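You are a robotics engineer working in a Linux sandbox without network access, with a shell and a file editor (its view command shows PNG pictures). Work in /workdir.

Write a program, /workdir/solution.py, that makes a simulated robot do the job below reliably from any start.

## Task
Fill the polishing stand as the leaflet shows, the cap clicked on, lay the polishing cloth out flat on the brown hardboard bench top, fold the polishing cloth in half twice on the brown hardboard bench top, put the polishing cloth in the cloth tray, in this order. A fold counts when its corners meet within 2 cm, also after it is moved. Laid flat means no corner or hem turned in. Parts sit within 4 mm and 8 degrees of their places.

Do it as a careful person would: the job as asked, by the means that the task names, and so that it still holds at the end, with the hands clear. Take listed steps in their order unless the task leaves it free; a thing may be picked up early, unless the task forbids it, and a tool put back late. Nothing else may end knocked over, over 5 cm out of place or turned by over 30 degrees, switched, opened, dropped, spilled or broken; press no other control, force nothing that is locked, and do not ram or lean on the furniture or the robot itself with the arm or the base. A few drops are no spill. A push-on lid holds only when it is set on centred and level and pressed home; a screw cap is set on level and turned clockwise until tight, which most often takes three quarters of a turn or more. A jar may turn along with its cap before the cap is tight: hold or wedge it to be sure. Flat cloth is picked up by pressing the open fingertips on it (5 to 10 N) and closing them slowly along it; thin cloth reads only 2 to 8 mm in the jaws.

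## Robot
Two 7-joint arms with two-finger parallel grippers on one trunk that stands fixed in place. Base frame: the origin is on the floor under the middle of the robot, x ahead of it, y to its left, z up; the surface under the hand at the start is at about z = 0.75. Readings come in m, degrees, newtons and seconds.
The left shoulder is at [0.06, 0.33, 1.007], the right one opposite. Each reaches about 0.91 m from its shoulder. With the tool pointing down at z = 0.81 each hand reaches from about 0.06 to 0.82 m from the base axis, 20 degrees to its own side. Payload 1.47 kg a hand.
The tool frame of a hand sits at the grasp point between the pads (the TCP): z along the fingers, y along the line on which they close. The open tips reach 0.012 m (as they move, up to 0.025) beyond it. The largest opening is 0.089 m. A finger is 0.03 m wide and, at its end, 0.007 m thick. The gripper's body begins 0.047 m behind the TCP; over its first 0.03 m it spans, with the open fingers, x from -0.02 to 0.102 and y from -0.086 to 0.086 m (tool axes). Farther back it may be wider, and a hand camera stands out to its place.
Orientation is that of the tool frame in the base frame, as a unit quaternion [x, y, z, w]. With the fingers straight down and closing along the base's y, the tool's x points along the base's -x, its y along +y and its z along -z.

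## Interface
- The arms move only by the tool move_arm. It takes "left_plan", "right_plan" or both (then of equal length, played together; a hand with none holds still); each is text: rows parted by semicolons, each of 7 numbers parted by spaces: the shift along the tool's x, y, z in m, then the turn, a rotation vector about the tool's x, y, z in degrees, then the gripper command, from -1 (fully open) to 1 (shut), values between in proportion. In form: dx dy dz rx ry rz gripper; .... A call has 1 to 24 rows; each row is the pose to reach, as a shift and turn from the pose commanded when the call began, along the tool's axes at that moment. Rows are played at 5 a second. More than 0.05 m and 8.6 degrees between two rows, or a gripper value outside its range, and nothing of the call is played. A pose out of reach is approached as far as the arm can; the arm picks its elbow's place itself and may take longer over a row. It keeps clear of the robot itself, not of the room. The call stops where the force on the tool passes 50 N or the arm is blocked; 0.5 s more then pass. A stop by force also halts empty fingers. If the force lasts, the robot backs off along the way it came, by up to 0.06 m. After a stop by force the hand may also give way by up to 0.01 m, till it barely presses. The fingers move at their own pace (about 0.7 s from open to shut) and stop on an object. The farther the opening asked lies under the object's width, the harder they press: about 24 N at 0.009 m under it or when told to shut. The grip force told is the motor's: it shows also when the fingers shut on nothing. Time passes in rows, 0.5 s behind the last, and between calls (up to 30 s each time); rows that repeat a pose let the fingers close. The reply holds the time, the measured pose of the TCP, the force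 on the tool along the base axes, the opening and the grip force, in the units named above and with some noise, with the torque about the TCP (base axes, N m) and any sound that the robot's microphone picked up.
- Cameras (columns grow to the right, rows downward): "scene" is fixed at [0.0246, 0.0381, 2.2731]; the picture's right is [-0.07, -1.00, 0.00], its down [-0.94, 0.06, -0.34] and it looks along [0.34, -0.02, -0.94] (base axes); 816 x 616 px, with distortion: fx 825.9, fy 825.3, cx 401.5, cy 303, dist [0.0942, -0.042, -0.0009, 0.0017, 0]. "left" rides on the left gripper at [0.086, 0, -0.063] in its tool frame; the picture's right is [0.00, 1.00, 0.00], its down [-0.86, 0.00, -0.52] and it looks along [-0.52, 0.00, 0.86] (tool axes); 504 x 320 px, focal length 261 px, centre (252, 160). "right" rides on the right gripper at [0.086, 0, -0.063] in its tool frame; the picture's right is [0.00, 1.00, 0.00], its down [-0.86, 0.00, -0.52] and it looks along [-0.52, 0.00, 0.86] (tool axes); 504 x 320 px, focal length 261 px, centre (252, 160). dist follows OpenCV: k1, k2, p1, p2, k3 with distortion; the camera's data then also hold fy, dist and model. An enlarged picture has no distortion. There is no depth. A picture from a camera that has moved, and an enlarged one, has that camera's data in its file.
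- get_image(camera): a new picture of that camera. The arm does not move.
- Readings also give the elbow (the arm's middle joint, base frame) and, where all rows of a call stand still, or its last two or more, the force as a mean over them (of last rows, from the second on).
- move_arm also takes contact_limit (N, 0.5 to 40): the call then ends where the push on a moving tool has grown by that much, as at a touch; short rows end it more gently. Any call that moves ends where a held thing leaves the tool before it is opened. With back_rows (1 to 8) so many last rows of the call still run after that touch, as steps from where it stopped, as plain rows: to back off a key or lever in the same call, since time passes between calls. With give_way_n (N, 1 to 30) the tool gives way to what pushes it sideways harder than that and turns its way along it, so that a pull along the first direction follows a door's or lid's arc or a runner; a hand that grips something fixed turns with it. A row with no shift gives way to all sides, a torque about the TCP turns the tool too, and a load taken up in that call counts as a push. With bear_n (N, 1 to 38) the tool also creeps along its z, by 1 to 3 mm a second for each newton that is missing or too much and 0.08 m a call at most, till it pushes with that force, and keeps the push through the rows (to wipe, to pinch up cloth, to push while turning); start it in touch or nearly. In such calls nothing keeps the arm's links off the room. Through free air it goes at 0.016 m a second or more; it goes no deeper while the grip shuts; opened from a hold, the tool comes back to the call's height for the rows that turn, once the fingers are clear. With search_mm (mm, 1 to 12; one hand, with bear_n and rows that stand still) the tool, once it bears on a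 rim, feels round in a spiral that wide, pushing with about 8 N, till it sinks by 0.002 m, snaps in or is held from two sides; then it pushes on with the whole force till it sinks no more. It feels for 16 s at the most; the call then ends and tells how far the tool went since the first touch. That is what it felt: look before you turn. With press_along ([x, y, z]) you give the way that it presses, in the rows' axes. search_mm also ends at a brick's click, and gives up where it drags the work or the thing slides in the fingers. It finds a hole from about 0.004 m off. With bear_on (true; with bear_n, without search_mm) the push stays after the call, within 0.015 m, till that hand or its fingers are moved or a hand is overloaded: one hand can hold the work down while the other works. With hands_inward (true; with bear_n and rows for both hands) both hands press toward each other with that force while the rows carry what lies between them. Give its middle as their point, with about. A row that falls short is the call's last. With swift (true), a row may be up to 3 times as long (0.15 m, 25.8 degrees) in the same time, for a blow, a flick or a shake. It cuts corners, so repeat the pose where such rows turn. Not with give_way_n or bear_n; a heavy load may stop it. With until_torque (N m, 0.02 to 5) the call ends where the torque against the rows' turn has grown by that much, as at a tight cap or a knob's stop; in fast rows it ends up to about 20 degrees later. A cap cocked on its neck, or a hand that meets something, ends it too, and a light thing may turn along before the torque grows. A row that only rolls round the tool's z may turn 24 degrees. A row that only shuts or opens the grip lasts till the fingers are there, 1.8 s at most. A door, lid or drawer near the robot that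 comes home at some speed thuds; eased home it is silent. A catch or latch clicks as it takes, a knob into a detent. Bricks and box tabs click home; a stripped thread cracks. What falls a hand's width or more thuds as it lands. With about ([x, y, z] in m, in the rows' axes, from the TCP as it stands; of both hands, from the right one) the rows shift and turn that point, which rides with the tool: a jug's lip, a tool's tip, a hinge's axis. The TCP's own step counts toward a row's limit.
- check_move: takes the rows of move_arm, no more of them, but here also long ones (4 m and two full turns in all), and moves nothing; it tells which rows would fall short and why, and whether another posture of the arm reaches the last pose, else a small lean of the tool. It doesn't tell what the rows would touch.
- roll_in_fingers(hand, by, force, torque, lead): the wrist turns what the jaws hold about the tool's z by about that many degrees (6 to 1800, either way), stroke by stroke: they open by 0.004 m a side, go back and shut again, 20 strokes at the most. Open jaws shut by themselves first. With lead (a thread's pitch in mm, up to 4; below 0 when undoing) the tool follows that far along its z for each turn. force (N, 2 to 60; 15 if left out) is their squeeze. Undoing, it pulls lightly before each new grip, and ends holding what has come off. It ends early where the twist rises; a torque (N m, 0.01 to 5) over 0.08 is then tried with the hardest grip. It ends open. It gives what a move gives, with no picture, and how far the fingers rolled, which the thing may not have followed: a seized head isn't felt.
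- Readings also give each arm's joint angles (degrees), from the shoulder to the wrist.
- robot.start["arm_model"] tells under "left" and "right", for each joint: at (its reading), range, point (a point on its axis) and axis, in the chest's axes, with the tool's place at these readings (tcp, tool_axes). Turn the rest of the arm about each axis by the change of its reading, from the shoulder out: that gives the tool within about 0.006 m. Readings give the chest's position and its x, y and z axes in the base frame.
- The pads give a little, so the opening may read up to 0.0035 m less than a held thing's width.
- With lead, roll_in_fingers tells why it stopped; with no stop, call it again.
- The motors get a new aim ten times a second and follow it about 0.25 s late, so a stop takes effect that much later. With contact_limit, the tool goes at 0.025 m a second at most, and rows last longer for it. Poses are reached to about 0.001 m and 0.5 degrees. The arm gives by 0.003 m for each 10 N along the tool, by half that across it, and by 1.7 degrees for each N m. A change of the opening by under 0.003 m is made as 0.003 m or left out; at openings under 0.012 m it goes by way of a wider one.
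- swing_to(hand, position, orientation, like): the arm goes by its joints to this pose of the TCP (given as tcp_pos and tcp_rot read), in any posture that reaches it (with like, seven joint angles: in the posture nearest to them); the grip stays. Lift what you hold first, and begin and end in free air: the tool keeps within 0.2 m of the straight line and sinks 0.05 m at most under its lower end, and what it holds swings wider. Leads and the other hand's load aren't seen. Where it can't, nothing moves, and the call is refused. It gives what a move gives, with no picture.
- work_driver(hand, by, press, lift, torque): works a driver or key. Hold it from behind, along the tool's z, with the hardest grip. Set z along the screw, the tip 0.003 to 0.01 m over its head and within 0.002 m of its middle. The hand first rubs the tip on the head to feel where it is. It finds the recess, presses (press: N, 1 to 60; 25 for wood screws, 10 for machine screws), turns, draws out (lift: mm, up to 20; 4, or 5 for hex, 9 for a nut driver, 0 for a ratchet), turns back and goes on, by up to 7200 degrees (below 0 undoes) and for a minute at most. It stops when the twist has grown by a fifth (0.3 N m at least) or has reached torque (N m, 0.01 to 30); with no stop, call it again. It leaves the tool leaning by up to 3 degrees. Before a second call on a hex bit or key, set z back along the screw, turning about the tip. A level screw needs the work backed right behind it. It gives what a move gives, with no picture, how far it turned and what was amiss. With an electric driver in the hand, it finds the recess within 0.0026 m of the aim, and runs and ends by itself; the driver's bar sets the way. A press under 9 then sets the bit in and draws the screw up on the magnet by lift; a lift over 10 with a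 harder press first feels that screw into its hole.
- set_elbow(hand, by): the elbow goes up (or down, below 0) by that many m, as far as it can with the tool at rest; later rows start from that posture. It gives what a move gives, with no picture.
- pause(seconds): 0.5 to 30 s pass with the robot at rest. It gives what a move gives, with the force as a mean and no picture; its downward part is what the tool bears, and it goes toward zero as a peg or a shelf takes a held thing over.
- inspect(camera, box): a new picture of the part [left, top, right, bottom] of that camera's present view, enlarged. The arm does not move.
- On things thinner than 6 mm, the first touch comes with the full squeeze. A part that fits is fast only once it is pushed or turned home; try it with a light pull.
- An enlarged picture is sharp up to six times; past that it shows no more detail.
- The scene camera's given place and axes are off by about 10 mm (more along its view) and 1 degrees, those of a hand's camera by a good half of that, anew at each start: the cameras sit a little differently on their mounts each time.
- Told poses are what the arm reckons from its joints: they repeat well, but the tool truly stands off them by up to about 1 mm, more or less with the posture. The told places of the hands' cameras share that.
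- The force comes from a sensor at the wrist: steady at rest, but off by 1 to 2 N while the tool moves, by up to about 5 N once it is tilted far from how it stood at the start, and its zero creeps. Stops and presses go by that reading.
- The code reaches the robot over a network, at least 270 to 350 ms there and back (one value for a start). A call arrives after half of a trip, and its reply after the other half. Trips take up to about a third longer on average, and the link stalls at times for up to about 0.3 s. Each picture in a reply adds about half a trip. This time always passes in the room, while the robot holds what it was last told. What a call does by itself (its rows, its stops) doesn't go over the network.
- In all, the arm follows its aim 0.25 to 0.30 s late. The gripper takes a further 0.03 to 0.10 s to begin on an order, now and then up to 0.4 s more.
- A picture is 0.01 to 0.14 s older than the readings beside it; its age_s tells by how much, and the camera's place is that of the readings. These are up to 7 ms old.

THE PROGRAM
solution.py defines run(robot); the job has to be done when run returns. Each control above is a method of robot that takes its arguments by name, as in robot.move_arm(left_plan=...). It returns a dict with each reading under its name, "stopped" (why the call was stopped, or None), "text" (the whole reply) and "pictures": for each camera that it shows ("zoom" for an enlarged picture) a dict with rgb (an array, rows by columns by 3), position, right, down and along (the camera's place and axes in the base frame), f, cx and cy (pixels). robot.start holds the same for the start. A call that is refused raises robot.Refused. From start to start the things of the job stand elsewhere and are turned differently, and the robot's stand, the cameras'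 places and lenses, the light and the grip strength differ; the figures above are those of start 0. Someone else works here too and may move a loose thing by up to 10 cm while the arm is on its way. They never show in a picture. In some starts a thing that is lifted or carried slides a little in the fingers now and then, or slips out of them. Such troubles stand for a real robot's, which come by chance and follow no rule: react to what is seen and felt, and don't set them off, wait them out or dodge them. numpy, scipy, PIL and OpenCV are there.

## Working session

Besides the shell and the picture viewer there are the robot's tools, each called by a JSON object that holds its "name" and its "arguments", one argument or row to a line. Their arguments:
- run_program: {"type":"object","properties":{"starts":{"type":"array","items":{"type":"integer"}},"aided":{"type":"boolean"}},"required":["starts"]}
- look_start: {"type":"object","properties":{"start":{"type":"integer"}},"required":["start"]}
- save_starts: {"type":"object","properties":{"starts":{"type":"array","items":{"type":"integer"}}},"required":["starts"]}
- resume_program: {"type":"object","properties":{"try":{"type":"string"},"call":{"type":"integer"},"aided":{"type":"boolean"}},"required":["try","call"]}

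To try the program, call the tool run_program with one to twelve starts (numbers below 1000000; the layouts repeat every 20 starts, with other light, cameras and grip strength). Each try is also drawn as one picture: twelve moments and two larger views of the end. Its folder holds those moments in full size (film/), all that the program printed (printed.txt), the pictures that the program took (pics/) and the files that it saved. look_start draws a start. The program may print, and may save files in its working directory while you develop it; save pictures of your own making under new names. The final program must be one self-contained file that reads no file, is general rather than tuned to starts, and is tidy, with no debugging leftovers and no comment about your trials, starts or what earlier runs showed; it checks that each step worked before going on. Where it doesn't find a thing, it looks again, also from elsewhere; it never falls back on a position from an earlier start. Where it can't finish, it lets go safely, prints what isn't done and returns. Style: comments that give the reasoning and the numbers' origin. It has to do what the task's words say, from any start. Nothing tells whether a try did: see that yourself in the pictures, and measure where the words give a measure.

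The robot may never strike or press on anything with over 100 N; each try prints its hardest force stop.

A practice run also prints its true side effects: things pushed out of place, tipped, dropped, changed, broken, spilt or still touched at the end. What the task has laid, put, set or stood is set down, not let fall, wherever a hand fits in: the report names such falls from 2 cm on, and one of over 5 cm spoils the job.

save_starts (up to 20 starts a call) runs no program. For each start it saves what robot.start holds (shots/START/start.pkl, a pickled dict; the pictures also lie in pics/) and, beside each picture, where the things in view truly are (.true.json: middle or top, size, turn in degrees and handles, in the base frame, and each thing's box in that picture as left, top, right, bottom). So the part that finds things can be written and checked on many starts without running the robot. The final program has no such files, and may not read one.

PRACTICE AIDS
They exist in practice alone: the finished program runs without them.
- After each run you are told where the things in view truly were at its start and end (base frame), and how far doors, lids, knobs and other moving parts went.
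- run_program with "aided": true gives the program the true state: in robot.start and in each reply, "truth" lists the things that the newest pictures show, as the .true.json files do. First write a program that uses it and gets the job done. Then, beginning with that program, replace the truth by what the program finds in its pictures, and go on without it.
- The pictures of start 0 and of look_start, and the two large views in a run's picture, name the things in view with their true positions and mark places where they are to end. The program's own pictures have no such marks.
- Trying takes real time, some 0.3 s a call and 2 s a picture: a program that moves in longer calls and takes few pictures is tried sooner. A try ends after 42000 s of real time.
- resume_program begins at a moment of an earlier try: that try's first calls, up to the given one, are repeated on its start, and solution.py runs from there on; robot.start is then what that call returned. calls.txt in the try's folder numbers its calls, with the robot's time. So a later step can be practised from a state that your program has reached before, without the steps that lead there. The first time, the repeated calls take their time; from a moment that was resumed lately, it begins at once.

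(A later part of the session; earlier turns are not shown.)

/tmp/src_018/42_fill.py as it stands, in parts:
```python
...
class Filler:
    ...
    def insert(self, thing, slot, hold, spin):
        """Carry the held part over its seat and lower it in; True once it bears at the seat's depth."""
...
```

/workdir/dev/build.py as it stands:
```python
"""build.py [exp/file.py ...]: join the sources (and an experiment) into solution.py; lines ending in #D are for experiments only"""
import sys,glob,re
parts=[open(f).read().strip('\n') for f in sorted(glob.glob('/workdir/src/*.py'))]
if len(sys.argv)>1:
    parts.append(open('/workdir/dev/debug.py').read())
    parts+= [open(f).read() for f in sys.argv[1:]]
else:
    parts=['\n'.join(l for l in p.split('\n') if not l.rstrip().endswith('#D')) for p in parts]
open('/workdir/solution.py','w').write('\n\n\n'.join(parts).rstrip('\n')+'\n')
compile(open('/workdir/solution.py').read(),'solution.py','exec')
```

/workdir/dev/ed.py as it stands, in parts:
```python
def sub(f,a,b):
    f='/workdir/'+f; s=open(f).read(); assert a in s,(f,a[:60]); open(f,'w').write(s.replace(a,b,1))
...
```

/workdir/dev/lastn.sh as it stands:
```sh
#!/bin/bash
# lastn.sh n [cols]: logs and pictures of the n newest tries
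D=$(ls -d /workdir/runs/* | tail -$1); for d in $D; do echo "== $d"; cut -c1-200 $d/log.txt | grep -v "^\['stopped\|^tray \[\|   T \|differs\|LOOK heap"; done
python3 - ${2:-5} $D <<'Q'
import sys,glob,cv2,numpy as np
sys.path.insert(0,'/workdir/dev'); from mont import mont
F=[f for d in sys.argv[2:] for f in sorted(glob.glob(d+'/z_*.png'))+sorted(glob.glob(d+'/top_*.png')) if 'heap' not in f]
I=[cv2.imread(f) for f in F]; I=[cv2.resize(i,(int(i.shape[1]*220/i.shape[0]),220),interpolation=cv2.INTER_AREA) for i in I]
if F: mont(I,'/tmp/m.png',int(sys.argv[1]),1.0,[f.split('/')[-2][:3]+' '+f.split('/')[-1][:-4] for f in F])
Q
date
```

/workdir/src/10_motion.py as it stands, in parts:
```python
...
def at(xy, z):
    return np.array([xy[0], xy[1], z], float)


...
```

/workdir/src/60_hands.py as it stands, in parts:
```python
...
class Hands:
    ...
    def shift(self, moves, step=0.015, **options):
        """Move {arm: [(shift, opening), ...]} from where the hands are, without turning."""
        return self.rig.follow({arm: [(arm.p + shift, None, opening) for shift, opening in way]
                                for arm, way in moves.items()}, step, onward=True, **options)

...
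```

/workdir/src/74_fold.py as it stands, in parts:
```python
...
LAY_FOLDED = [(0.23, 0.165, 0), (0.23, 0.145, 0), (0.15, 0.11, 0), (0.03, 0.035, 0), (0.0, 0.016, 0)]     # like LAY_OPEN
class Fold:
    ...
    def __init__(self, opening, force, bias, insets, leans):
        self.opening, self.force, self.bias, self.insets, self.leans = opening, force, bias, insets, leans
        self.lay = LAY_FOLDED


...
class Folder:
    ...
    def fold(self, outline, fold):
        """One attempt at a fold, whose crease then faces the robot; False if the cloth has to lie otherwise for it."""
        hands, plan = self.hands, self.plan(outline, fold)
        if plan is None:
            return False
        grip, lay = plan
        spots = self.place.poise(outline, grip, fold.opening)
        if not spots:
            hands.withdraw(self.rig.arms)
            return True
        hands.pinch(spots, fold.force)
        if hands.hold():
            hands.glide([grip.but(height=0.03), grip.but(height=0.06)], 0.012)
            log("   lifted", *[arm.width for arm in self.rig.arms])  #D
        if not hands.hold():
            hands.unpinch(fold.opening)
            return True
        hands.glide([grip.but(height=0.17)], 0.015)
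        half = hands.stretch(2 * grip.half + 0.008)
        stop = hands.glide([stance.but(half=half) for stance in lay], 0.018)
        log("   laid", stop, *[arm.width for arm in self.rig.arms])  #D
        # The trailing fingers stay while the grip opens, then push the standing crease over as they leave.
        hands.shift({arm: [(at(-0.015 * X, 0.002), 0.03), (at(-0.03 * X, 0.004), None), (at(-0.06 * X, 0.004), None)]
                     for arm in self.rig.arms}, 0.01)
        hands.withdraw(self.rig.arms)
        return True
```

View /workdir/runs/035_start2/h_1.png

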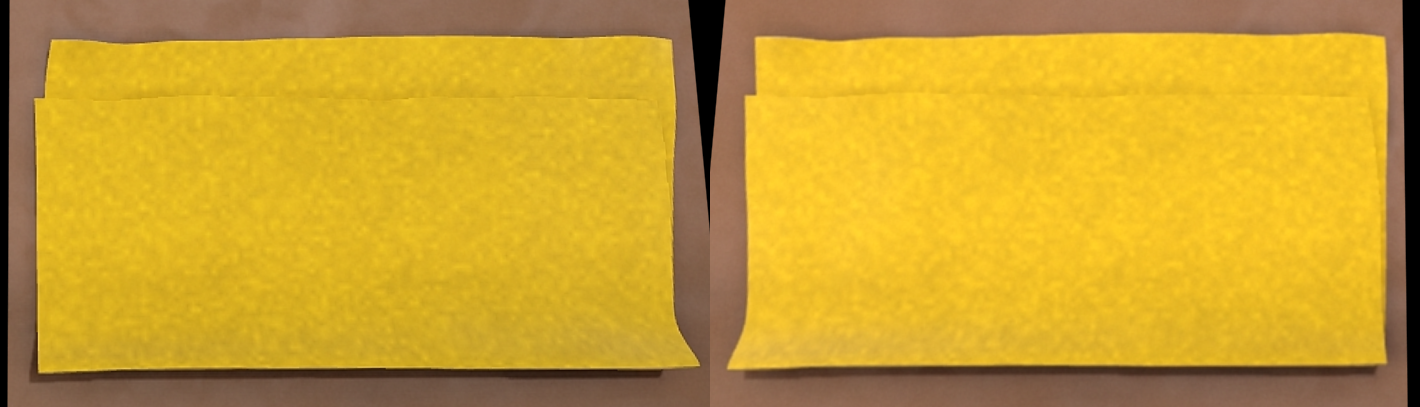

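```bash
cd /workdir && python3 -c "
import pickle
s=pickle.load(open('dev/state/018_2.pkl','rb')); print(s['site'])
for r in ('034','035'):
    R=pickle.load(open('runs/%s_start2/rec.pkl'%r,'rb')); print(len(R),R[0].keys())
"; tail -25 runs/035_start2/calls.txt | cut -c1-260; cat dev/debug.py; cat src/10_motion.py
```

```text
[0.4367 0.0551]
5 dict_keys(['n', 'arm', 'pic', 'w', 'truth', 'mount', 'bench'])
5 dict_keys(['n', 'arm', 'pic', 'w', 'truth', 'mount', 'bench'])
264 573.1 s move_arm
265 575.9 s move_arm
266 576.3 s get_image
267 576.8 s get_image
268 578.5 s move_arm
269 578.9 s get_image
270 579.4 s get_image
271 585.1 s move_arm
272 585.5 s get_image
273 587.9 s move_arm
274 590.5 s move_arm
275 598.4 s move_arm
276 600.7 s move_arm
277 603.3 s move_arm
278 605.0 s move_arm
279 610.7 s move_arm
280 613.0 s move_arm
281 614.8 s move_arm
282 619.1 s move_arm
283 619.5 s get_image
284 620.0 s get_image
285 620.8 s get_image
286 621.5 s inspect
287 622.1 s get_image
288 622.7 s inspect
import pickle, os, time
np.set_printoptions(precision=4, suppress=True, linewidth=200)
def dump(name, obj):
    pickle.dump(obj, open(name + '.pkl', 'wb'))
def truth(reply, name):
    return [t for t in reply.get('truth', []) if t['name'] == name]
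def show(arm, tag=''):
    print(tag, arm.name, 'p', arm.p, 'yaw %.1f' % heading(arm.R[:, 0]), 'z', arm.R[:, 2], 'w %.4f' % arm.width, 'F', arm.force, 'q', arm.joints)
class Timed:
    def __init__(s, robot): s.r=robot; s.start=robot.start; s.Refused=robot.Refused; s.log=[]; s.clock=0
    def __getattr__(s, n):
        f=getattr(s.r,n)
        def g(**k):
            t=time.time(); r=f(**k); c=r.get('clock',s.clock)
            s.log.append((n,round(time.time()-t,1),round(c-s.clock,1))); s.clock=c
            return r
        return g
_log = open('log.txt', 'w')
def log(*a):
    print(*a, file=_log); _log.flush()
def show(arm, tag=''):
    log(tag, arm.name, 'p', arm.p, 'yaw %.1f' % heading(arm.R[:, 0]), 'w %.4f' % arm.width, 'F', arm.force, 'q', arm.joints.round().astype(int))
def resume_start(robot):
    """a resumed program's start lacks the arm model"""
    if 'arm_model' not in robot.start:
        robot.start['arm_model'] = pickle.load(open('/workdir/shots/0/start.pkl', 'rb'))['arm_model']
        if 'left_tcp_pos' not in robot.start:
            robot.start.update(robot.pause(seconds=0.5))
def cloth_truth(robot, tag, camera='scene'):
    r = robot.get_image(camera=camera); c = truth(r, 'polishing cloth')
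    if c: log(tag, 'own', c[0]['own_corners'], 'open', c[0]['lies_open'], 'top', c[0]['top_z'], {k:v for k,v in c[0].items() if k not in ('own_corners','lies_open','top_z','name','corners')})
    return (c[0] if c else None), r

REC=[]
def record(robot):
    """keep every picture with the truth beside it; log stops"""
    look, play = Rig.look, Rig.play
    class Tap:
        def __init__(s): s.start=robot.start; s.Refused=robot.Refused; s.n=0; s.last=None
        def __getattr__(s, name):
            f=getattr(robot,name)
            def g(**k):
                try: r=f(**k)
                except robot.Refused as e:
                    log('   REFUSED',name,e); raise
                s.n+=1; s.last=r
                if r.get('stopped') and 'contact_limit' not in k and 'search_mm' not in k: log('   STOP call',s.n,r['stopped'][:110])
                if 'heard' in r.get('text',''): log('   HEARD call',s.n,r.get('heard'),[l for l in r['text'].split('\n') if 'heard' in l])
                return r
            return g
    tap=Tap()
    def look2(rig, arm):
        v=look(rig,arm); r=tap.last
        REC.append(dict(n=tap.n,arm=arm.name,pic=r['pictures'][arm.name],w=arm.width,truth=r.get('truth',[]),mount=arm.mount.copy(),bench=arm.bench))
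        return v
    Rig.look=look2
    return tap

START_NO={(0.444, 0.3534): 0, (0.4466, 0.2643): 1, (0.3981, 0.3147): 2, (0.4156, 0.4625): 3, (0.2696, 0.6718): 4, (0.382, 0.2616): 5, (0.3504, 0.4794): 6, (0.4366, 0.459): 7, (0.3668, 0.4252): 8, (0.4635, 0.4424): 9, (0.4086, 0.2178): 10, (0.3868, 0.2539): 11, (0.4096, 0.4556): 12, (0.3576, 0.2939): 13, (0.3585, 0.293): 14, (0.4745, 0.3374): 15, (0.4254, 0.4139): 16, (0.4508, 0.2736): 17, (0.4539, 0.4523): 18, (0.3817, 0.262): 19}
KNOWN={9: ([0.0035, -0.0018, 0.0229, -0.0064, 0.0025, -0.0015], [0.0024, 0.0001, 0.0194, -0.0029, 0.0046, 0.0081], [0.5843, 0.4941, 0.7499]), 8: ([0.0027, -0.0024, 0.0037, 0.0023, -0.0011, -0.0001], [0.0043, 0.0018, 0.005, -0.0115, 0.0068, 0.0024], [0.635, 0.5453, 0.7493]), 7: ([-0.0069, 0.0035, -0.004, -0.0045, -0.0096, 0.0035], [-0.0011, -0.0082, -0.0055, 0.008, -0.0088, 0.0033], [0.5349, 0.5437, 0.7496]), 1: ([0.0038, -0.0044, 0.0007, -0.0043, 0.0072, 0.0057], [0.0012, -0.0053, 0.0081, 0.0004, 0.0001, -0.0174], [0.5834, 0.3451, 0.7503]), 0: ([0.0001, 0.004, -0.0035, -0.0121, 0.0007, -0.0014], [-0.0038, 0.0015, 0.0036, 0.0011, -0.0076, 0.0024], [0.5847, 0.3448, 0.7503]), 5: ([-0.0018, -0.0022, 0.0058, 0.0114, 0.0087, 0.0011], [-0.0042, 0.0005, 0.0047, 0.002, 0.0036, 0.0105], [0.5856, 0.3452, 0.7506]), 2: ([0.0001, -0.0001, 0.0092, 0.0046, -0.0127, -0.0071], [0.0027, 0.0049, 0.0024, -0.0055, -0.0057, 0.003], [0.5341, 0.3951, 0.7504]), 11: ([0.0013, -0.001, 0.0083, 0.0016, -0.0007, -0.0066], [0.0041, -0.0022, -0.0041, -0.0076, -0.0023, 0.0016], [0.634, 0.3455, 0.7501]), 4: ([-0.0006, 0.0042, 0.0036, 0.0008, 0.0077, 0.0074], [-0.0035, -0.0016, -0.002, -0.001, -0.0031, 0.0107], [0.6362, 0.394, 0.7498]), 10: ([-0.0005, 0.0011, 0.0034, 0.0008, -0.006, -0.0057], [-0.0009, 0.0022, 0.0077, 0.0023, 0.0063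, 0.0046], [0.6351, 0.3458, 0.7503]), 6: ([0.0034, -0.003, -0.0003, 0.0078, 0.011, -0.0148], [-0.0006, -0.0074, 0.0115, -0.0095, -0.0021, -0.0025], [0.6358, 0.5457, 0.7504]), 12: ([0.0015, 0.0035, 0.0174, -0.0057, 0.0011, 0.0021], [-0.0002, -0.001, -0.0016, -0.0039, 0.0112, -0.0158], [0.5848, 0.4443, 0.7506])}
def start_no(robot):
    p=np.array(robot.start['left_tcp_pos'][:2]); return min(START_NO.items(),key=lambda e:np.linalg.norm(p-e[0]))[1]
import copy
import itertools
import math
import re
from functools import cached_property

import cv2
import numpy as np
from scipy import ndimage, optimize, spatial
from scipy.spatial.transform import Rotation

# ----------------------------------------------------------------------------
# Motion
# ----------------------------------------------------------------------------

OPEN = 0.089            # largest opening of a gripper, m
FINGER_HALF = 0.015     # half a finger's width
ROW_STEP = 0.048        # just under the 0.05 m that a row may travel
ROW_TURN = 8.3          # just under the 8.6 degrees that a row may turn
MAX_ROWS = 24
CAMERA_LEAN = 31.1      # a hand camera looks this many degrees off the fingers
STRAIGHT = 40           # with the elbow bent by fewer degrees the arm is as good as straight
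SHORT = "an arm fell short"
X, Y = np.eye(2)
UP = np.array([0.0, 0.0, 1.0])


class Trouble(Exception):
    """A step did not work; the message says which."""


def tip_reach(opening):
    """How far the fingertips stand beyond the TCP.

    The fingers ride on 0.055 m links, which gives the 0.012 m (open) to
    0.025 m that the robot's description states.
    """
    return math.sqrt(0.055 ** 2 - (opening / 2 - 0.009) ** 2) - 0.030


def finger_boxes(opening):
    """The fingers as boxes (low, high) in the tool frame, measured from a side view.

    A finger is 0.007 m thick over its last 0.011 m and 0.012 m up to 0.04 m
    from its tip; above that its links flare outward.
    """
    tip, half, boxes = tip_reach(opening), opening / 2, []
    for low, high, inner, outer in ((0.0, 0.011, 0.0, 0.007), (0.011, 0.040, 0.0, 0.012),
                                    (0.040, 0.047, -0.004, 0.021), (0.047, 0.054, -0.008, 0.033),
                                    (0.054, 0.075, -0.008, 0.048)):
        for side in (-1, 1):
            y = sorted((side * (half + inner), side * (half + outer)))
            boxes.append(([-0.016, y[0], tip - high], [0.016, y[1], tip - low]))
    return boxes


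def hand_boxes(opening):
    """Fingers with their links, palm, camera and wrist as boxes, from the description and side views."""
    links = min(opening / 2 + 0.048, 0.086)
    return finger_boxes(opening) + [([-0.022, -links, -0.11], [0.022, links, -0.05]),
                                    ([-0.02, -0.05, -0.077], [0.05, 0.05, -0.047]),
                                    ([0.05, -0.045, -0.115], [0.105, 0.045, -0.047]),
                                    ([-0.05, -0.055, -0.25], [0.055, 0.055, -0.077])]


def clearance(boxes, p, R, points):
    """The least distance from boxes that ride with the tool to points in the room."""
    local = (points - p) @ R
    local = local[np.abs(local[:, :2]).max(axis=1) < 0.14]
    if not len(local):
        return 0.03
    return min(np.linalg.norm(np.maximum(np.maximum(low - local, local - high), 0), axis=1).min()
               for low, high in boxes)


def lowest(boxes, p, R):
    """The height of the lowest corner of boxes that ride with the tool."""
    return p[2] + min(np.minimum(R[2] * low, R[2] * high).sum() for low, high in boxes)


def box_corners(low, high):
    return np.array(list(itertools.product(*zip(low, high))), float)


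def wrap(angle, period=360.0):
    """The equivalent of an angle in degrees that lies nearest to zero."""
    return (angle + period / 2) % period - period / 2


def heading(v):
    return math.degrees(math.atan2(v[1], v[0]))


def direction(angle):
    return np.array([math.cos(math.radians(angle)), math.sin(math.radians(angle))])


def left_of(v):
    return np.array([-v[1], v[0]])


def spun(v, angle):
    return v[0] * direction(angle) + v[1] * direction(angle + 90)


def at(xy, z):
    return np.array([xy[0], xy[1], z], float)


def unit(v):
    return np.asarray(v, float) / max(np.linalg.norm(v), 1e-12)


def turn(axis, degrees):
    return Rotation.from_rotvec(unit(axis) * math.radians(degrees)).as_matrix()


def tool(yaw, pitch=0.0, roll=0.0):
    """Tool axes with the fingers down and the camera on the side `yaw`.

    A positive pitch swings the fingertips toward the camera's side, so that
    the camera looks straight down at CAMERA_LEAN; roll swings them along y.
    """
    c, s = direction(yaw)
    down = np.array([[c, s, 0.0], [s, -c, 0.0], [0.0, 0.0, -1.0]])
    return down @ turn([0, 1, 0], pitch) @ turn([1, 0, 0], roll)


def frame(p, R=None):
    T = np.eye(4)
    T[:3, 3] = p
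    if R is not None:
        T[:3, :3] = R
    return T


def split(T):
    return T[:3, 3], T[:3, :3]


def moved(T, points):
    return np.asarray(points, float) @ T[:3, :3].T + T[:3, 3]


def rotvec(matrix):
    return np.degrees(Rotation.from_matrix(matrix).as_rotvec())


class Arm:
    """What is known of one arm: its last readings and its kinematics."""

    def __init__(self, name, model, chest):
        self.name = name
        self.model = model
        self.chest = chest
        self.shoulder = (chest + model["point"][0])[:2]
        self.limits = np.array(model["range"])
        self.grip = OPEN                   # the opening last asked for
        self.mount = np.zeros(6)           # correction of the camera's told pose
        self.bench = None                  # the bench's colour in this camera

    def read(self, reply):
        key = self.name + "_"
        if key + "tcp_pos" not in reply:
            return
        self.p = np.array(reply[key + "tcp_pos"], float)
        self.R = Rotation.from_quat(reply[key + "tcp_rot"]).as_matrix()
        self.force = np.array(reply[key + "wrist_force"], float)
        self.width = float(reply[key + "width"])
        self.joints = np.array(reply[key + "joint angles"], float)

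    @property
    def pose(self):
        return frame(self.p, self.R)

    @property
    def tip(self):
        return self.p + tip_reach(self.width) * self.R[:, 2]

    def azimuth(self, xy):
        return heading(np.asarray(xy)[:2] - self.shoulder)

    def twist(self, p, R):
        """How far the camera's side is turned from the outward direction; the last joint ends near 180."""
        return wrap(heading(R[:, 0]) - self.azimuth(p))

    def reaches(self, p, R):
        return abs(self.twist(p, R)) < 150 and self.posture(p, R) is not None

    def drawn_in(self, p, R):
        """A place on the way, drawn toward the shoulder if need be: high up the arm reaches less far."""
        out = at(p[:2] - self.shoulder, 0)
        while np.linalg.norm(out) > 0.5 and not self.bends(at(self.shoulder, p[2]) + out, R):
            out -= 0.01 * unit(out)
        return at(self.shoulder, p[2]) + out if np.linalg.norm(out) > 0.5 else p

    def bends(self, p, R):
        """Whether a pose is reached with some bend left in the elbow."""
        q = self.posture(p, R)
        return q is not None and q[3] > STRAIGHT

    def leaning(self, tip, R, opening=0.0, most=60):
        """The pose that brings the fingertips to `tip`, leaning from R no more than reach calls for."""
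        axis = at(direction(self.azimuth(tip) - 90), 0)
        sense = 1 if np.linalg.norm(tip[:2] - self.shoulder) > 0.4 else -1
        for lean in range(0, most + 1, 3):
            axes = turn(axis, sense * lean) @ R
            p = tip - tip_reach(opening) * axes[:, 2]
            if self.bends(p, axes):
                break
        return p, axes

    def spheres(self, p, R, opening):
        """Middles and radii of spheres that cover the arm and hand at a pose; None if it is out of reach."""
        q = self.posture(p, R)
        if q is None:
            return None
        _, _, points, axes = self.forward(q)
        shoulder, elbow, wrist = points[1], points[3], points[4]
        forearm = wrist + axes[4] * ((elbow - wrist) @ axes[4])
        hand = moved(frame(p, R), [[0, 0, -0.25], [0, 0, -0.07], [0.05, 0, -0.09], [0.086, 0, -0.07],
                                   [0, opening / 2 + 0.02, -0.045], [0, -opening / 2 - 0.02, -0.045],
                                   [0, opening / 2, 0], [0, -opening / 2, 0]])
        links = ((shoulder, elbow, 0.07), (forearm, wrist, 0.055), (wrist, hand[0], 0.055), (hand[0], hand[1], 0.047),
                 (hand[2], hand[3], 0.033), (hand[4], hand[5], 0.028), (hand[6], hand[7], 0.019))
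        return np.concatenate([np.c_[np.linspace(a, b, 8), np.full(8, radius)] for a, b, radius in links])

    def passes(self, p, R, points):
        """Whether a pose is in reach with the arm's links clear of some points."""
        if not self.reaches(p, R):
            return False
        links = self.spheres(p, R, OPEN)[:24]
        return (spatial.distance.cdist(links[:, :3], points[::7]) - links[:, 3:]).min(initial=1.0) > 0.015

    def route(self, p, R, spacing=0.09, least=1):
        """Poses on the way to a goal that neither wind up the wrist nor graze the shoulder."""
        twists = self.twist(self.p, self.R), self.twist(p, R)
        leans = [turn(UP, -heading(axes[:, 0])) @ axes for axes in (self.R, R)]
        lean = Rotation.from_matrix(leans[0].T @ leans[1]).as_rotvec()
        # Six degrees of turn count like 0.01 m of way.
        turning = abs(twists[1] - twists[0]) + np.degrees(np.linalg.norm(lean))
        count = max(least, math.ceil(max(np.linalg.norm(p - self.p), turning / 600) / spacing))
        nearest = min(0.24, *(np.linalg.norm(end[:2] - self.shoulder) for end in (self.p, p)))
        poses = []
        for s in np.arange(1, count + 1) / count:
            place = self.p + s * (p - self.p)
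            out = place[:2] - self.shoulder
            place[:2] = self.shoulder + unit(out) * max(np.linalg.norm(out), nearest)
            yaw = self.azimuth(place) + twists[0] + s * (twists[1] - twists[0])
            poses.append((place, turn(UP, yaw) @ leans[0] @ Rotation.from_rotvec(s * lean).as_matrix()))
        return poses

    def forward(self, joints):
        """Tool place and axes, and each joint's point and axis, at these angles."""
        R, t, points, axes = np.eye(3), np.zeros(3), [], []
        for q, q0, point, axis in zip(joints, self.model["at"], self.model["point"], self.model["axis"]):
            points.append(R @ point + t + self.chest)
            axes.append(R @ unit(axis))
            step = turn(axis, q - q0)
            t = t + R @ (point - step @ point)
            R = R @ step
        return (R @ self.model["tcp"] + t + self.chest, R @ np.array(self.model["tool_axes"]).T,
                np.array(points), np.array(axes))

    def posture(self, p, R):
        """Joint angles for a pose with the elbow above the arm's plane, or None."""
        sense = np.sign(self.model["axis"][0][2])
        azimuth = self.azimuth(p)
        q = np.array([sense * azimuth, 5.0, 0.0, 100.0, 0.0, 75.0,
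                      sense * wrap(azimuth - heading(R[:, 0] + 1e-3 * R[:, 2]))])
        free = [0, 1, 3, 4, 5, 6]
        for _ in range(60):
            place, axes_now, points, axes = self.forward(q)
            error = np.r_[p - place, 0.3 * np.radians(rotvec(R @ axes_now.T))]
            if np.linalg.norm(error) < 1e-3:
                inside = np.all((q > self.limits[:, 0] + 3) & (q < self.limits[:, 1] - 3))
                return q if inside else None
            J = np.vstack([np.cross(axes, place - points).T, 0.3 * axes.T])[:, free]
            step = np.degrees(np.linalg.solve(J.T @ J + 1e-4 * np.eye(6), J.T @ error))
            q[free] += step / max(1.0, np.abs(step).max() / 20)
        return None


class Rig:
    """The robot, with moves given as poses in the base frame."""

    def __init__(self, robot):
        self.robot = robot
        start = robot.start
        chest = np.array(start["chest position"], float)
        self.left = Arm("left", start["arm_model"]["left"], chest)
        self.right = Arm("right", start["arm_model"]["right"], chest)
        self.arms = (self.left, self.right)
        self.snapped = False               # whether something has been heard to snap home
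        self.note(start)

    def note(self, reply):
        self.reply = reply
        self.snapped |= "snap" in str(reply.get("heard"))
        for arm in self.arms:
            arm.read(reply)
        return reply

    def other(self, arm):
        return self.right if arm is self.left else self.left

    def play(self, plans, **options):
        """Play {arm: [(place, axes, opening), ...]} row by row.

        Returns why it stopped, if it did, and the number of rows behind it.
        """
        count = len(next(iter(plans.values())))
        for first in range(0, count, MAX_ROWS):
            texts, done = {}, min(first + MAX_ROWS, count)
            for arm, rows in plans.items():
                texts[arm.name + "_plan"] = "; ".join(
                    " ".join("%.5f" % x for x in (*arm.R.T @ (p - arm.p), *rotvec(arm.R.T @ R), 1 - 2 * opening / OPEN))
                    for p, R, opening in rows[first:done])
            try:
                stop = self.note(self.robot.move_arm(**texts, **options))["stopped"]
            except self.robot.Refused:
                return SHORT, first
            # A hand that bears on something finds its own height.
            astray = max(np.linalg.norm((rows[done - 1][0] - arm.p)[:2 if "bear_n" in options else 3])
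                         for arm, rows in plans.items())
            if not stop and astray > 0.012:
                log("   SHORT %.3f" % astray, [l for l in self.reply["text"].split("\n") if "row" in l])  #D
                stop = SHORT
            row = re.search(r"row (\d+)", self.reply["text"]) if stop else None
            done = min(first + int(row.group(1)), done) if row else done
            for arm, rows in plans.items():
                arm.grip = rows[done - 1][2]
            if stop:
                return stop, done
        return None, count

    def rows(self, paths, step):
        """Cut {arm: [(place, axes, opening), ...]} into rows, the arms in step; None keeps what went before."""
        last = {arm: (arm.p, arm.R, arm.grip) for arm in paths}
        plans = {arm: [] for arm in paths}
        for k in range(max(len(path) for path in paths.values())):
            goal, rows = {}, 1
            for arm, path in paths.items():
                point = path[k] if k < len(path) else (None, None, None)
                goal[arm] = [old if new is None else new for old, new in zip(last[arm], point)]
                rows = max(rows, math.ceil(np.linalg.norm(goal[arm][0] - last[arm][0]) / min(step, ROW_STEP) - 1e-6),
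                           math.ceil(np.linalg.norm(rotvec(last[arm][1].T @ goal[arm][1])) / (ROW_TURN - 1)))
            for arm in paths:
                (p0, R0, w0), (p1, R1, w1) = last[arm], goal[arm]
                swing = Rotation.from_matrix(R0.T @ R1).as_rotvec()
                for s in np.arange(1, rows + 1) / rows:
                    plans[arm].append((p0 + s * (p1 - p0), R0 @ Rotation.from_rotvec(s * swing).as_matrix(),
                                       w0 + s * (w1 - w0)))
                last[arm] = goal[arm]
        return plans

    def follow(self, paths, step=0.04, onward=False, **options):
        """Move along paths; returns why that ended early, if it did.

        `step` is the length of a row, so five times it is the speed. An arm that
        has fallen behind is sent on from where it is. Cloth that settles in the
        fingers stops the robot as if it had lost its load; `onward` goes on after that too.
        """
        for _ in range(5):
            plans = self.rows(paths, step)
            stop, done = self.play(plans, **options)
            if not (stop == SHORT or onward and "left the tool" in (stop or "")):
                break
            paths = {arm: rows[min(done, len(rows) - 1):] for arm, rows in plans.items()}
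        return stop

    def stay(self, arms, rows, **options):
        return self.follow({arm: [(None, None, None)] * rows for arm in arms}, **options)

    def go(self, arm, p=None, R=None, width=None, step=0.04, **options):
        return self.follow({arm: [(p, R, width)]}, step, **options)

    def travel(self, goals, height=0.0, step=0.04):
        """Rise to `height` if lower, cross over and come down to {arm: (place, axes, opening)}.

        Returns what went amiss, if anything.
        """
        count = max(len(arm.route(p, R)) for arm, (p, R, _) in goals.items())
        paths = {}
        for arm, (p, R, width) in goals.items():
            top = max(height, min(arm.p[2], p[2]))
            paths[arm] = [(arm.drawn_in(at(place, max(place[2], top)), axes), axes, width if k else None)
                          for k, (place, axes) in enumerate([(arm.p, arm.R)] + arm.route(p, R, least=count))]
            paths[arm].append((p, None, None))
        stop = self.follow(paths, step)
        # Where an arm lags or has been loaded, a second, short move takes up the rest.
        if not stop and any(np.linalg.norm(arm.p - goal[0]) > 0.002 for arm, goal in goals.items()):
            stop = self.follow({arm: [goal] for arm, goal in goals.items()}, step)
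        return stop

    def set_grip(self, arm, width, rows=1, **options):
        widths = np.linspace(arm.grip, width, rows + 1)[1:]
        return self.follow({arm: [(None, None, w) for w in widths]}, **options)

    def swing(self, arm, p, R):
        """Go by the joints into the plain elbow-up posture; False if the robot refuses."""
        like = arm.posture(p, R)
        if like is None:
            return False
        try:
            self.note(self.robot.swing_to(hand=arm.name, position=[float(x) for x in p],
                                          orientation=[float(x) for x in Rotation.from_matrix(R).as_quat()],
                                          like=[float(x) for x in like]))
        except self.robot.Refused:
            return False
        return True

    def unwind(self, arm):
        """Rows let the elbow wander; once it is far round, swing back to the plain posture up high."""
        if abs(arm.joints[2]) > 75 or abs(arm.joints[4]) > 120:
            xy = arm.shoulder + [0.36, 0.0]
            self.travel({arm: (at(xy, 1.08), arm.R, None)}, 1.08)
            self.swing(arm, at(xy, 1.09), tool(0))

    def park(self, arm):
        """Hold a hand high up before its shoulder, out of the other's way."""
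        p = at(arm.shoulder * [1, 1.35] + [0.32, 0.0], 1.08)
        if self.travel({arm: (p, tool(0), OPEN)}, p[2], ROW_STEP):
            self.swing(arm, p, tool(0))

    def views_from(self, arm, poses, height):
        views = []
        for p, R in poses:
            self.travel({arm: (p, R, OPEN)}, height, ROW_STEP)
            views.append(self.look(arm))
        return views

    def pause(self, seconds=0.5):
        self.note(self.robot.pause(seconds=seconds))

    def look(self, arm):
        picture = self.robot.get_image(camera=arm.name)["pictures"][arm.name]
        view = View(picture, arm.mount, arm.width, arm.bench)
        if arm.bench is None:
            arm.bench = view.bench
        return view
```

```bash
cd /workdir && cat > dev/queue.txt <<'E'
first=dict(bias=0.02,lay=(L:=[(0.19,0.18,0),(0.16,0.15,0),(0.155,0.12,0),(0.12,0.085,0),(0.055,0.035,0),(0.03,0.016,0)])),second=dict(bias=0.02,lay=L),two=1
E
python3 dev/build.py exp/lib3.py exp/lib4.py exp/r7.py
```

```text
(no output)
```

{"name": "resume_program", "arguments": {
  "try": "018_start2",
  "call": 267,
  "aided": true
}}

```text
start 2: the program ran to its end; ended at 688 s after 54 calls; force stops 0; side effects: none; picture: runs/036_start2/film.png
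truly, at the start (base frame, m): compound bar middle [0.384, 0.306, 0.78], turned 156.0 degrees; compound bar middle [0.293, 0.133, 0.78], turned -13.0 degrees; compound bar middle [0.417, 0.435, 0.78], turned -173.0 degrees; compound bar middle [0.439, 0.339, 0.78], turned 47.0 degrees; felt wheel middle [0.284, 0.351, 0.76], turned 2.0 degrees; felt wheel middle [0.262, 0.441, 0.76], turned 70.0 degrees; felt wheel middle [0.357, 0.238, 0.76], turned 174.0 degrees; felt wheel middle [0.421, 0.231, 0.76], turned 72.0 degrees; alloy polish middle [0.274, 0.597, 0.795], turned 76.0 degrees; polish cap middle [0.362, 0.391, 0.758], turned -22.0 degrees; polishing cloth middle [0.411, 0.026, 0.769], its own corners [[0.511, 0.065, 0.751], [0.498, -0.041, 0.751], [0.397, -0.094, 0.751], [0.267, 0.09, 0.751]], 34% lying open; brown hardboard bench top top [0.6, 0.06, 0.75], turned -90.0 degrees; polish tray top [0.493, -0.309, 0.754], turned -114.0 degrees; cloth tray middle [0.493, -0.309, 0.765], turned -114.0 degrees; polishing stand middle [0.535, 0.395, 0.769], turned -90.0 degrees; leaflet middle [0.741, 0.331, 0.883], turned -96.0 degrees
truly, at the end (base frame, m): compound bar middle [0.572, 0.489, 0.788], turned 178.0 degrees; compound bar middle [0.571, 0.446, 0.788], turned 179.0 degrees; compound bar middle [0.57, 0.404, 0.788], turned -92.0 degrees; compound bar middle [0.569, 0.363, 0.788], turned 179.0 degrees; felt wheel middle [0.505, 0.482, 0.768], turned 10.0 degrees; felt wheel middle [0.5, 0.319, 0.768], turned 88.0 degrees; felt wheel middle [0.505, 0.428, 0.768], turned -173.0 degrees; felt wheel middle [0.503, 0.374, 0.768], turned 127.0 degrees; alloy polish middle [0.565, 0.313, 0.803], turned -35.0 degrees; polish cap middle [0.565, 0.313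, 0.844], turned -35.0 degrees; polishing cloth middle [0.459, 0.048, 0.759], its own corners [[0.533, 0.12, 0.751], [0.52, 0.111, 0.756], [0.522, 0.12, 0.754], [0.533, 0.121, 0.753]], 25% lying open; brown hardboard bench top top [0.6, 0.06, 0.75], turned -90.0 degrees; polish tray top [0.493, -0.309, 0.754], turned -114.0 degrees; cloth tray middle [0.493, -0.309, 0.765], turned -114.0 degrees; polishing stand middle [0.538, 0.399, 0.769], turned -92.0 degrees
```

```bash
cd /workdir && bash dev/lastn.sh 1 5 2>&1 | tail -60; R=$(ls -d runs/* | tail -1); python3 -c "
import cv2,numpy as np,sys
a=[cv2.imread('$R/h_%d.png'%k) for k in (1,2)]; a=[x for x in a if x is not None]; W=max(x.shape[1] for x in a)
cv2.imwrite('/tmp/h.png',np.vstack([np.pad(x,((0,0),(0,W-x.shape[1]),(0,0))) for x in a]))"
```

```text
== /workdir/runs/036_start2
VARIANT first=dict(bias=0.02,lay=(L:=[(0.19,0.18,0),(0.16,0.15,0),(0.155,0.12,0),(0.12,0.085,0),(0.055,0.035,0),(0.03,0.016,0)])),second=dict(bias=0.02,lay=L),two=1
  TRUE open 0.99 top 7 sides 310 312 307 316 diag 448 432 at [[154, 166, 1], [161, -144, 1], [-150, -163, 1], [-161, 144, 1]]
  fold angle 2 to 0 start 0.190 [-86.3354  93.5391] [0. 0.] [0.4302 0.188 ] [ 0.4384 -0.0885]
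   landed l h 1.3 F 7 r h 1.5 F 8
   pinch l w 2.3 r w 2.3
   lifted 0.0023 0.0023
   taut at 284 pull 0.5 w 2.3 2.3
   laid None 0.0023 0.0023
LOOK fold t=614 n=17 r=2 area 0.495 sides 323 154 316 146 diag 357 350 box 156 324 wav 5 whole True flat False flaws 1.2 1.6 2.4 0.7
  TRUE open 0.48 top 23 sides 311 21 311 11 diag 319 304 at [[58, 161, 3], [59, -150, 3], [79, -157, 1], [66, 154, 3]]
  OFFSETS [-20.   7.] [-8.  7.]
   swivelled left 89 [0. 0.] None [-0.3  1.   6.9]
LOOK turn t=641 n=32 r=4 area 0.509 sides 322 157 307 157 diag 355 348 box 328 160 wav 10 whole True flat False flaws 2.1 1.7 1.1 1.8
  TRUE open 0.52 top 19 sides 308 22 307 17 diag 317 299 at [[-154, 70, 3], [153, 49, 3], [163, 68, 1], [-144, 84, 4]]
  fold angle -5 to 0 start 0.190 [86.9061 86.8708] [-24.  12.] [0.4678 0.1176] [ 0.4581 -0.0049]
   landed l h 6.7 F 6 r h 4.2 F 9
   pinch l w 7.2 r w 6.8
   lifted 0.0072 0.0056
   taut at 129 pull 0.9 w 6.8 5.6
   laid None 0.0068 0.0056
LOOK fold t=684 n=50 r=8 area 0.244 sides 146 157 144 161 diag 214 216 box 156 162 wav 8 whole True flat False flaws 1.7 2.0 1.1 1.5
  TRUE open 0.25 top 31 sides 17 9 11 2 diag 11 17 at [[73, 74, 1], [60, 65, 6], [62, 74, 4], [73, 75, 3]]
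RESULT 17
wall 470.0844919681549
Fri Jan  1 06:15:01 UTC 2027
```

View /tmp/h.png

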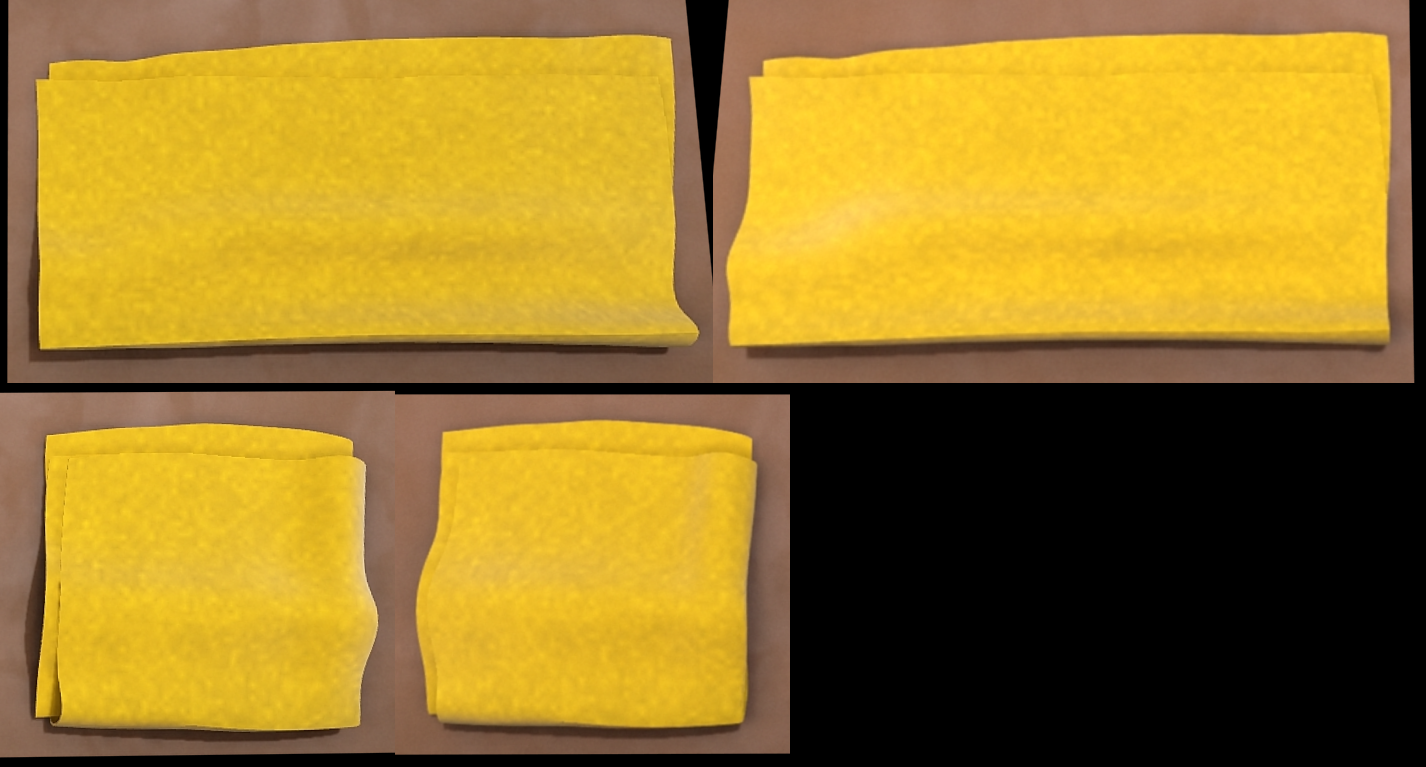

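View /tmp/m.png

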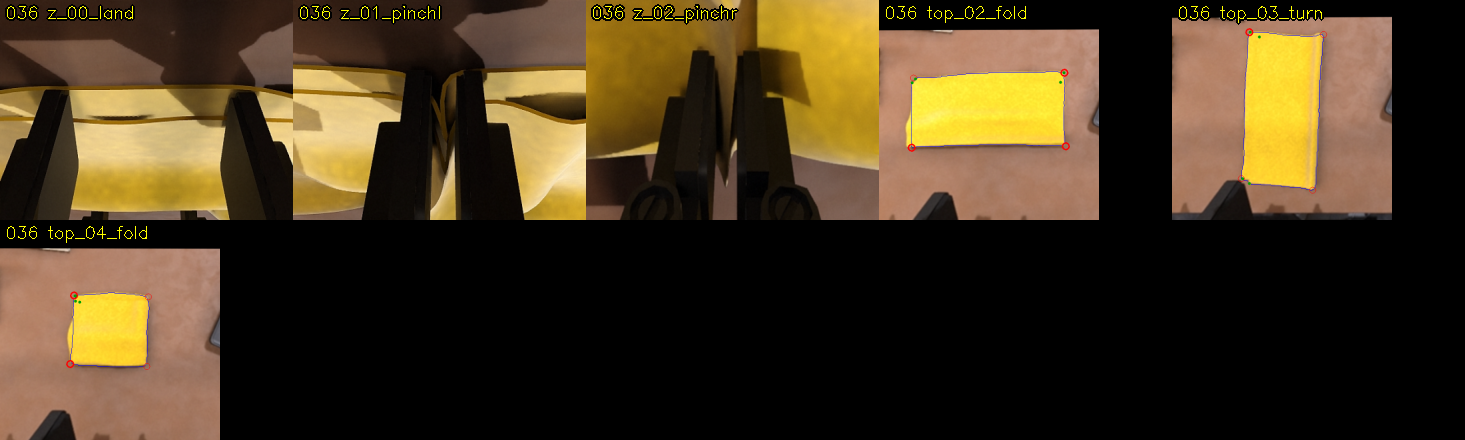

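```bash
cd /workdir && cat dev/ed.py && python3 - <<'E'
import sys; sys.path.insert(0,'dev')
from ed import *
sub('src/74_fold.py','''        hands.shift({arm: [(at(-0.015 * X, 0.002), 0.03), (at(-0.03 * X, 0.004), None), (at(-0.06 * X, 0.004), None)]
                     for arm in self.rig.arms}, 0.01)''','''        hands.shift({arm: [(at(-back * X, up), opening) for back, up, opening in fold.release] for arm in self.rig.arms}, 0.01)''')
sub('src/74_fold.py','''        self.lay = LAY_FOLDED''','''        self.lay, self.release = LAY_FOLDED, [(0.015, 0.0, 0.03), (0.03, -0.012, None), (0.07, -0.012, None)]''')
E
cat > dev/queue.txt <<'E'
first=dict(bias=0.02,lay=[(0.19,0.18,0),(0.16,0.15,0),(0.155,0.12,0),(0.12,0.085,0),(0.065,0.045,0),(0.04,0.03,0)]),two=0
first=dict(bias=0.02,lay=[(0.19,0.18,0),(0.15,0.135,0),(0.08,0.128,0),(0.135,0.122,0),(0.10,0.085,0),(0.045,0.045,0),(0.02,0.03,0)]),two=0
E
python3 dev/build.py exp/lib3.py exp/lib4.py exp/r7.py
cat > dev/hs.sh <<'E'
#!/bin/bash
# stack the close-ups of the last n runs
python3 - $1 <<'P'
import cv2,numpy as np,sys,glob
a=[cv2.imread(f) for r in sorted(glob.glob('/workdir/runs/*'))[-int(sys.argv[1]):] for f in sorted(glob.glob(r+'/h_*.png'))]; W=max(x.shape[1] for x in a)
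im=np.vstack([np.pad(x,((0,0),(0,W-x.shape[1]),(0,0))) for x in a]); cv2.imwrite('/tmp/h.png',cv2.resize(im,None,fx=0.7,fy=0.7,interpolation=cv2.INTER_AREA))
P
E
```

```text
def sub(f,a,b):
    f='/workdir/'+f; s=open(f).read(); assert a in s,(f,a[:60]); open(f,'w').write(s.replace(a,b,1))
def between(f,a,b,new):
    f='/workdir/'+f; s=open(f).read(); i=s.index(a); j=s.index(b,i) if b else len(s); open(f,'w').write(s[:i]+new+s[j:])
```

{"name": "resume_program", "arguments": {
  "try": "018_start2",
  "call": 267,
  "aided": true
}}

```text
start 2: the program ran to its end; ended at 623 s after 21 calls; force stops 0; side effects: none; picture: runs/037_start2/film.png
truly, at the start (base frame, m): compound bar middle [0.384, 0.306, 0.78], turned 156.0 degrees; compound bar middle [0.293, 0.133, 0.78], turned -13.0 degrees; compound bar middle [0.417, 0.435, 0.78], turned -173.0 degrees; compound bar middle [0.439, 0.339, 0.78], turned 47.0 degrees; felt wheel middle [0.284, 0.351, 0.76], turned 2.0 degrees; felt wheel middle [0.262, 0.441, 0.76], turned 70.0 degrees; felt wheel middle [0.357, 0.238, 0.76], turned 174.0 degrees; felt wheel middle [0.421, 0.231, 0.76], turned 72.0 degrees; alloy polish middle [0.274, 0.597, 0.795], turned 76.0 degrees; polish cap middle [0.362, 0.391, 0.758], turned -22.0 degrees; polishing cloth middle [0.411, 0.026, 0.769], its own corners [[0.511, 0.065, 0.751], [0.498, -0.041, 0.751], [0.397, -0.094, 0.751], [0.267, 0.09, 0.751]], 34% lying open; brown hardboard bench top top [0.6, 0.06, 0.75], turned -90.0 degrees; polish tray top [0.493, -0.309, 0.754], turned -114.0 degrees; cloth tray middle [0.493, -0.309, 0.765], turned -114.0 degrees; polishing stand middle [0.535, 0.395, 0.769], turned -90.0 degrees; leaflet middle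 [0.741, 0.331, 0.883], turned -96.0 degrees
truly, at the end (base frame, m): compound bar middle [0.572, 0.489, 0.788], turned 178.0 degrees; compound bar middle [0.571, 0.446, 0.788], turned 179.0 degrees; compound bar middle [0.57, 0.404, 0.788], turned -92.0 degrees; compound bar middle [0.569, 0.363, 0.788], turned 179.0 degrees; felt wheel middle [0.505, 0.482, 0.768], turned 10.0 degrees; felt wheel middle [0.5, 0.319, 0.768], turned 88.0 degrees; felt wheel middle [0.505, 0.428, 0.768], turned -173.0 degrees; felt wheel middle [0.503, 0.374, 0.768], turned 127.0 degrees; alloy polish middle [0.565, 0.313, 0.803], turned -35.0 degrees; polish cap middle [0.565, 0.313, 0.844], turned -35.0 degrees; polishing cloth middle [0.46, 0.055, 0.752], its own corners [[0.531, 0.214, 0.754], [0.526, -0.096, 0.753], [0.539, -0.103, 0.751], [0.532, 0.208, 0.751]], 51% lying open; brown hardboard bench top top [0.6, 0.06, 0.75], turned -90.0 degrees; polish tray top [0.493, -0.309, 0.754], turned -114.0 degrees; cloth tray middle [0.493, -0.309, 0.765], turned -114.0 degrees; polishing stand middle [0.538, 0.399, 0.769], turned -92.0 degrees
```

{"name": "resume_program", "arguments": {
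  "try": "018_start2",
  "call": 267,
  "aided": true
}}

```text
start 2: the program ran to its end; ended at 621 s after 22 calls; force stops 0; side effects: none; picture: runs/038_start2/film.png
truly, at the start (base frame, m): compound bar middle [0.384, 0.306, 0.78], turned 156.0 degrees; compound bar middle [0.293, 0.133, 0.78], turned -13.0 degrees; compound bar middle [0.417, 0.435, 0.78], turned -173.0 degrees; compound bar middle [0.439, 0.339, 0.78], turned 47.0 degrees; felt wheel middle [0.284, 0.351, 0.76], turned 2.0 degrees; felt wheel middle [0.262, 0.441, 0.76], turned 70.0 degrees; felt wheel middle [0.357, 0.238, 0.76], turned 174.0 degrees; felt wheel middle [0.421, 0.231, 0.76], turned 72.0 degrees; alloy polish middle [0.274, 0.597, 0.795], turned 76.0 degrees; polish cap middle [0.362, 0.391, 0.758], turned -22.0 degrees; polishing cloth middle [0.411, 0.026, 0.769], its own corners [[0.511, 0.065, 0.751], [0.498, -0.041, 0.751], [0.397, -0.094, 0.751], [0.267, 0.09, 0.751]], 34% lying open; brown hardboard bench top top [0.6, 0.06, 0.75], turned -90.0 degrees; polish tray top [0.493, -0.309, 0.754], turned -114.0 degrees; cloth tray middle [0.493, -0.309, 0.765], turned -114.0 degrees; polishing stand middle [0.535, 0.395, 0.769], turned -90.0 degrees; leaflet middle [0.741, 0.331, 0.883], turned -96.0 degrees
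truly, at the end (base frame, m): compound bar middle [0.572, 0.489, 0.788], turned 178.0 degrees; compound bar middle [0.571, 0.446, 0.788], turned 179.0 degrees; compound bar middle [0.57, 0.404, 0.788], turned -92.0 degrees; compound bar middle [0.569, 0.363, 0.788], turned 179.0 degrees; felt wheel middle [0.505, 0.482, 0.768], turned 10.0 degrees; felt wheel middle [0.5, 0.319, 0.768], turned 88.0 degrees; felt wheel middle [0.505, 0.428, 0.768], turned -173.0 degrees; felt wheel middle [0.503, 0.374, 0.768], turned 127.0 degrees; alloy polish middle [0.565, 0.313, 0.803], turned -35.0 degrees; polish cap middle [0.565, 0.313, 0.844], turned -35.0 degrees; polishing cloth middle [0.438, 0.054, 0.754], its own corners [[0.483, 0.213, 0.752], [0.499, -0.094, 0.753], [0.498, -0.104, 0.751], [0.515, 0.204, 0.755]], 48% lying open; brown hardboard bench top top [0.6, 0.06, 0.75], turned -90.0 degrees; polish tray top [0.493, -0.309, 0.754], turned -114.0 degrees; cloth tray middle [0.493, -0.309, 0.765], turned -114.0 degrees; polishing stand middle [0.538, 0.399, 0.769], turned -92.0 degrees
```

```bash
cd /workdir && bash dev/lastn.sh 2 5 2>&1 | grep -v "landed\|lifted\|open 0.99" | tail -60; bash dev/hs.sh 2
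```

```text
== /workdir/runs/037_start2
VARIANT first=dict(bias=0.02,lay=[(0.19,0.18,0),(0.16,0.15,0),(0.155,0.12,0),(0.12,0.085,0),(0.065,0.045,0),(0.04,0.03,0)]),two=0
  fold angle 2 to 0 start 0.190 [-86.3354  93.5391] [0. 0.] [0.4302 0.188 ] [ 0.4384 -0.0885]
   pinch l w 2.3 r w 2.3
   taut at 284 pull 1.2 w 2.3 2.3
   laid None 0.0023 0.0023
LOOK fold t=619 n=17 r=4 area 0.512 sides 321 158 311 152 diag 349 355 box 160 322 wav 8 whole True flat False flaws 1.0 1.3 1.6 0.9
  TRUE open 0.51 top 17 sides 310 15 311 7 diag 317 304 at [[71, 160, 4], [66, -150, 3], [79, -157, 1], [72, 154, 1]]
  OFFSETS [-13.   7.] [-1.  6.]
== /workdir/runs/038_start2
VARIANT first=dict(bias=0.02,lay=[(0.19,0.18,0),(0.15,0.135,0),(0.08,0.128,0),(0.135,0.122,0),(0.10,0.085,0),(0.045,0.045,0),(0.02,0.03,0)]),two=0
  fold angle 2 to 0 start 0.190 [-86.3354  93.5391] [0. 0.] [0.4302 0.188 ] [ 0.4384 -0.0885]
   pinch l w 2.3 r w 2.9
   taut at 284 pull 0.8 w 2.3 2.9
   laid None 0.0023 0.0029
LOOK fold t=617 n=18 r=3 area 0.475 sides 319 137 309 159 diag 346 348 box 159 324 wav 9 whole True flat False flaws 0.7 1.4 1.2 0.6
  TRUE open 0.48 top 24 sides 307 10 308 33 diag 317 298 at [[50, 155, 2], [66, -152, 3], [65, -162, 1], [82, 146, 5]]
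  OFFSETS [ 1. 10.] [-32.   9.]
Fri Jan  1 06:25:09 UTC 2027
```

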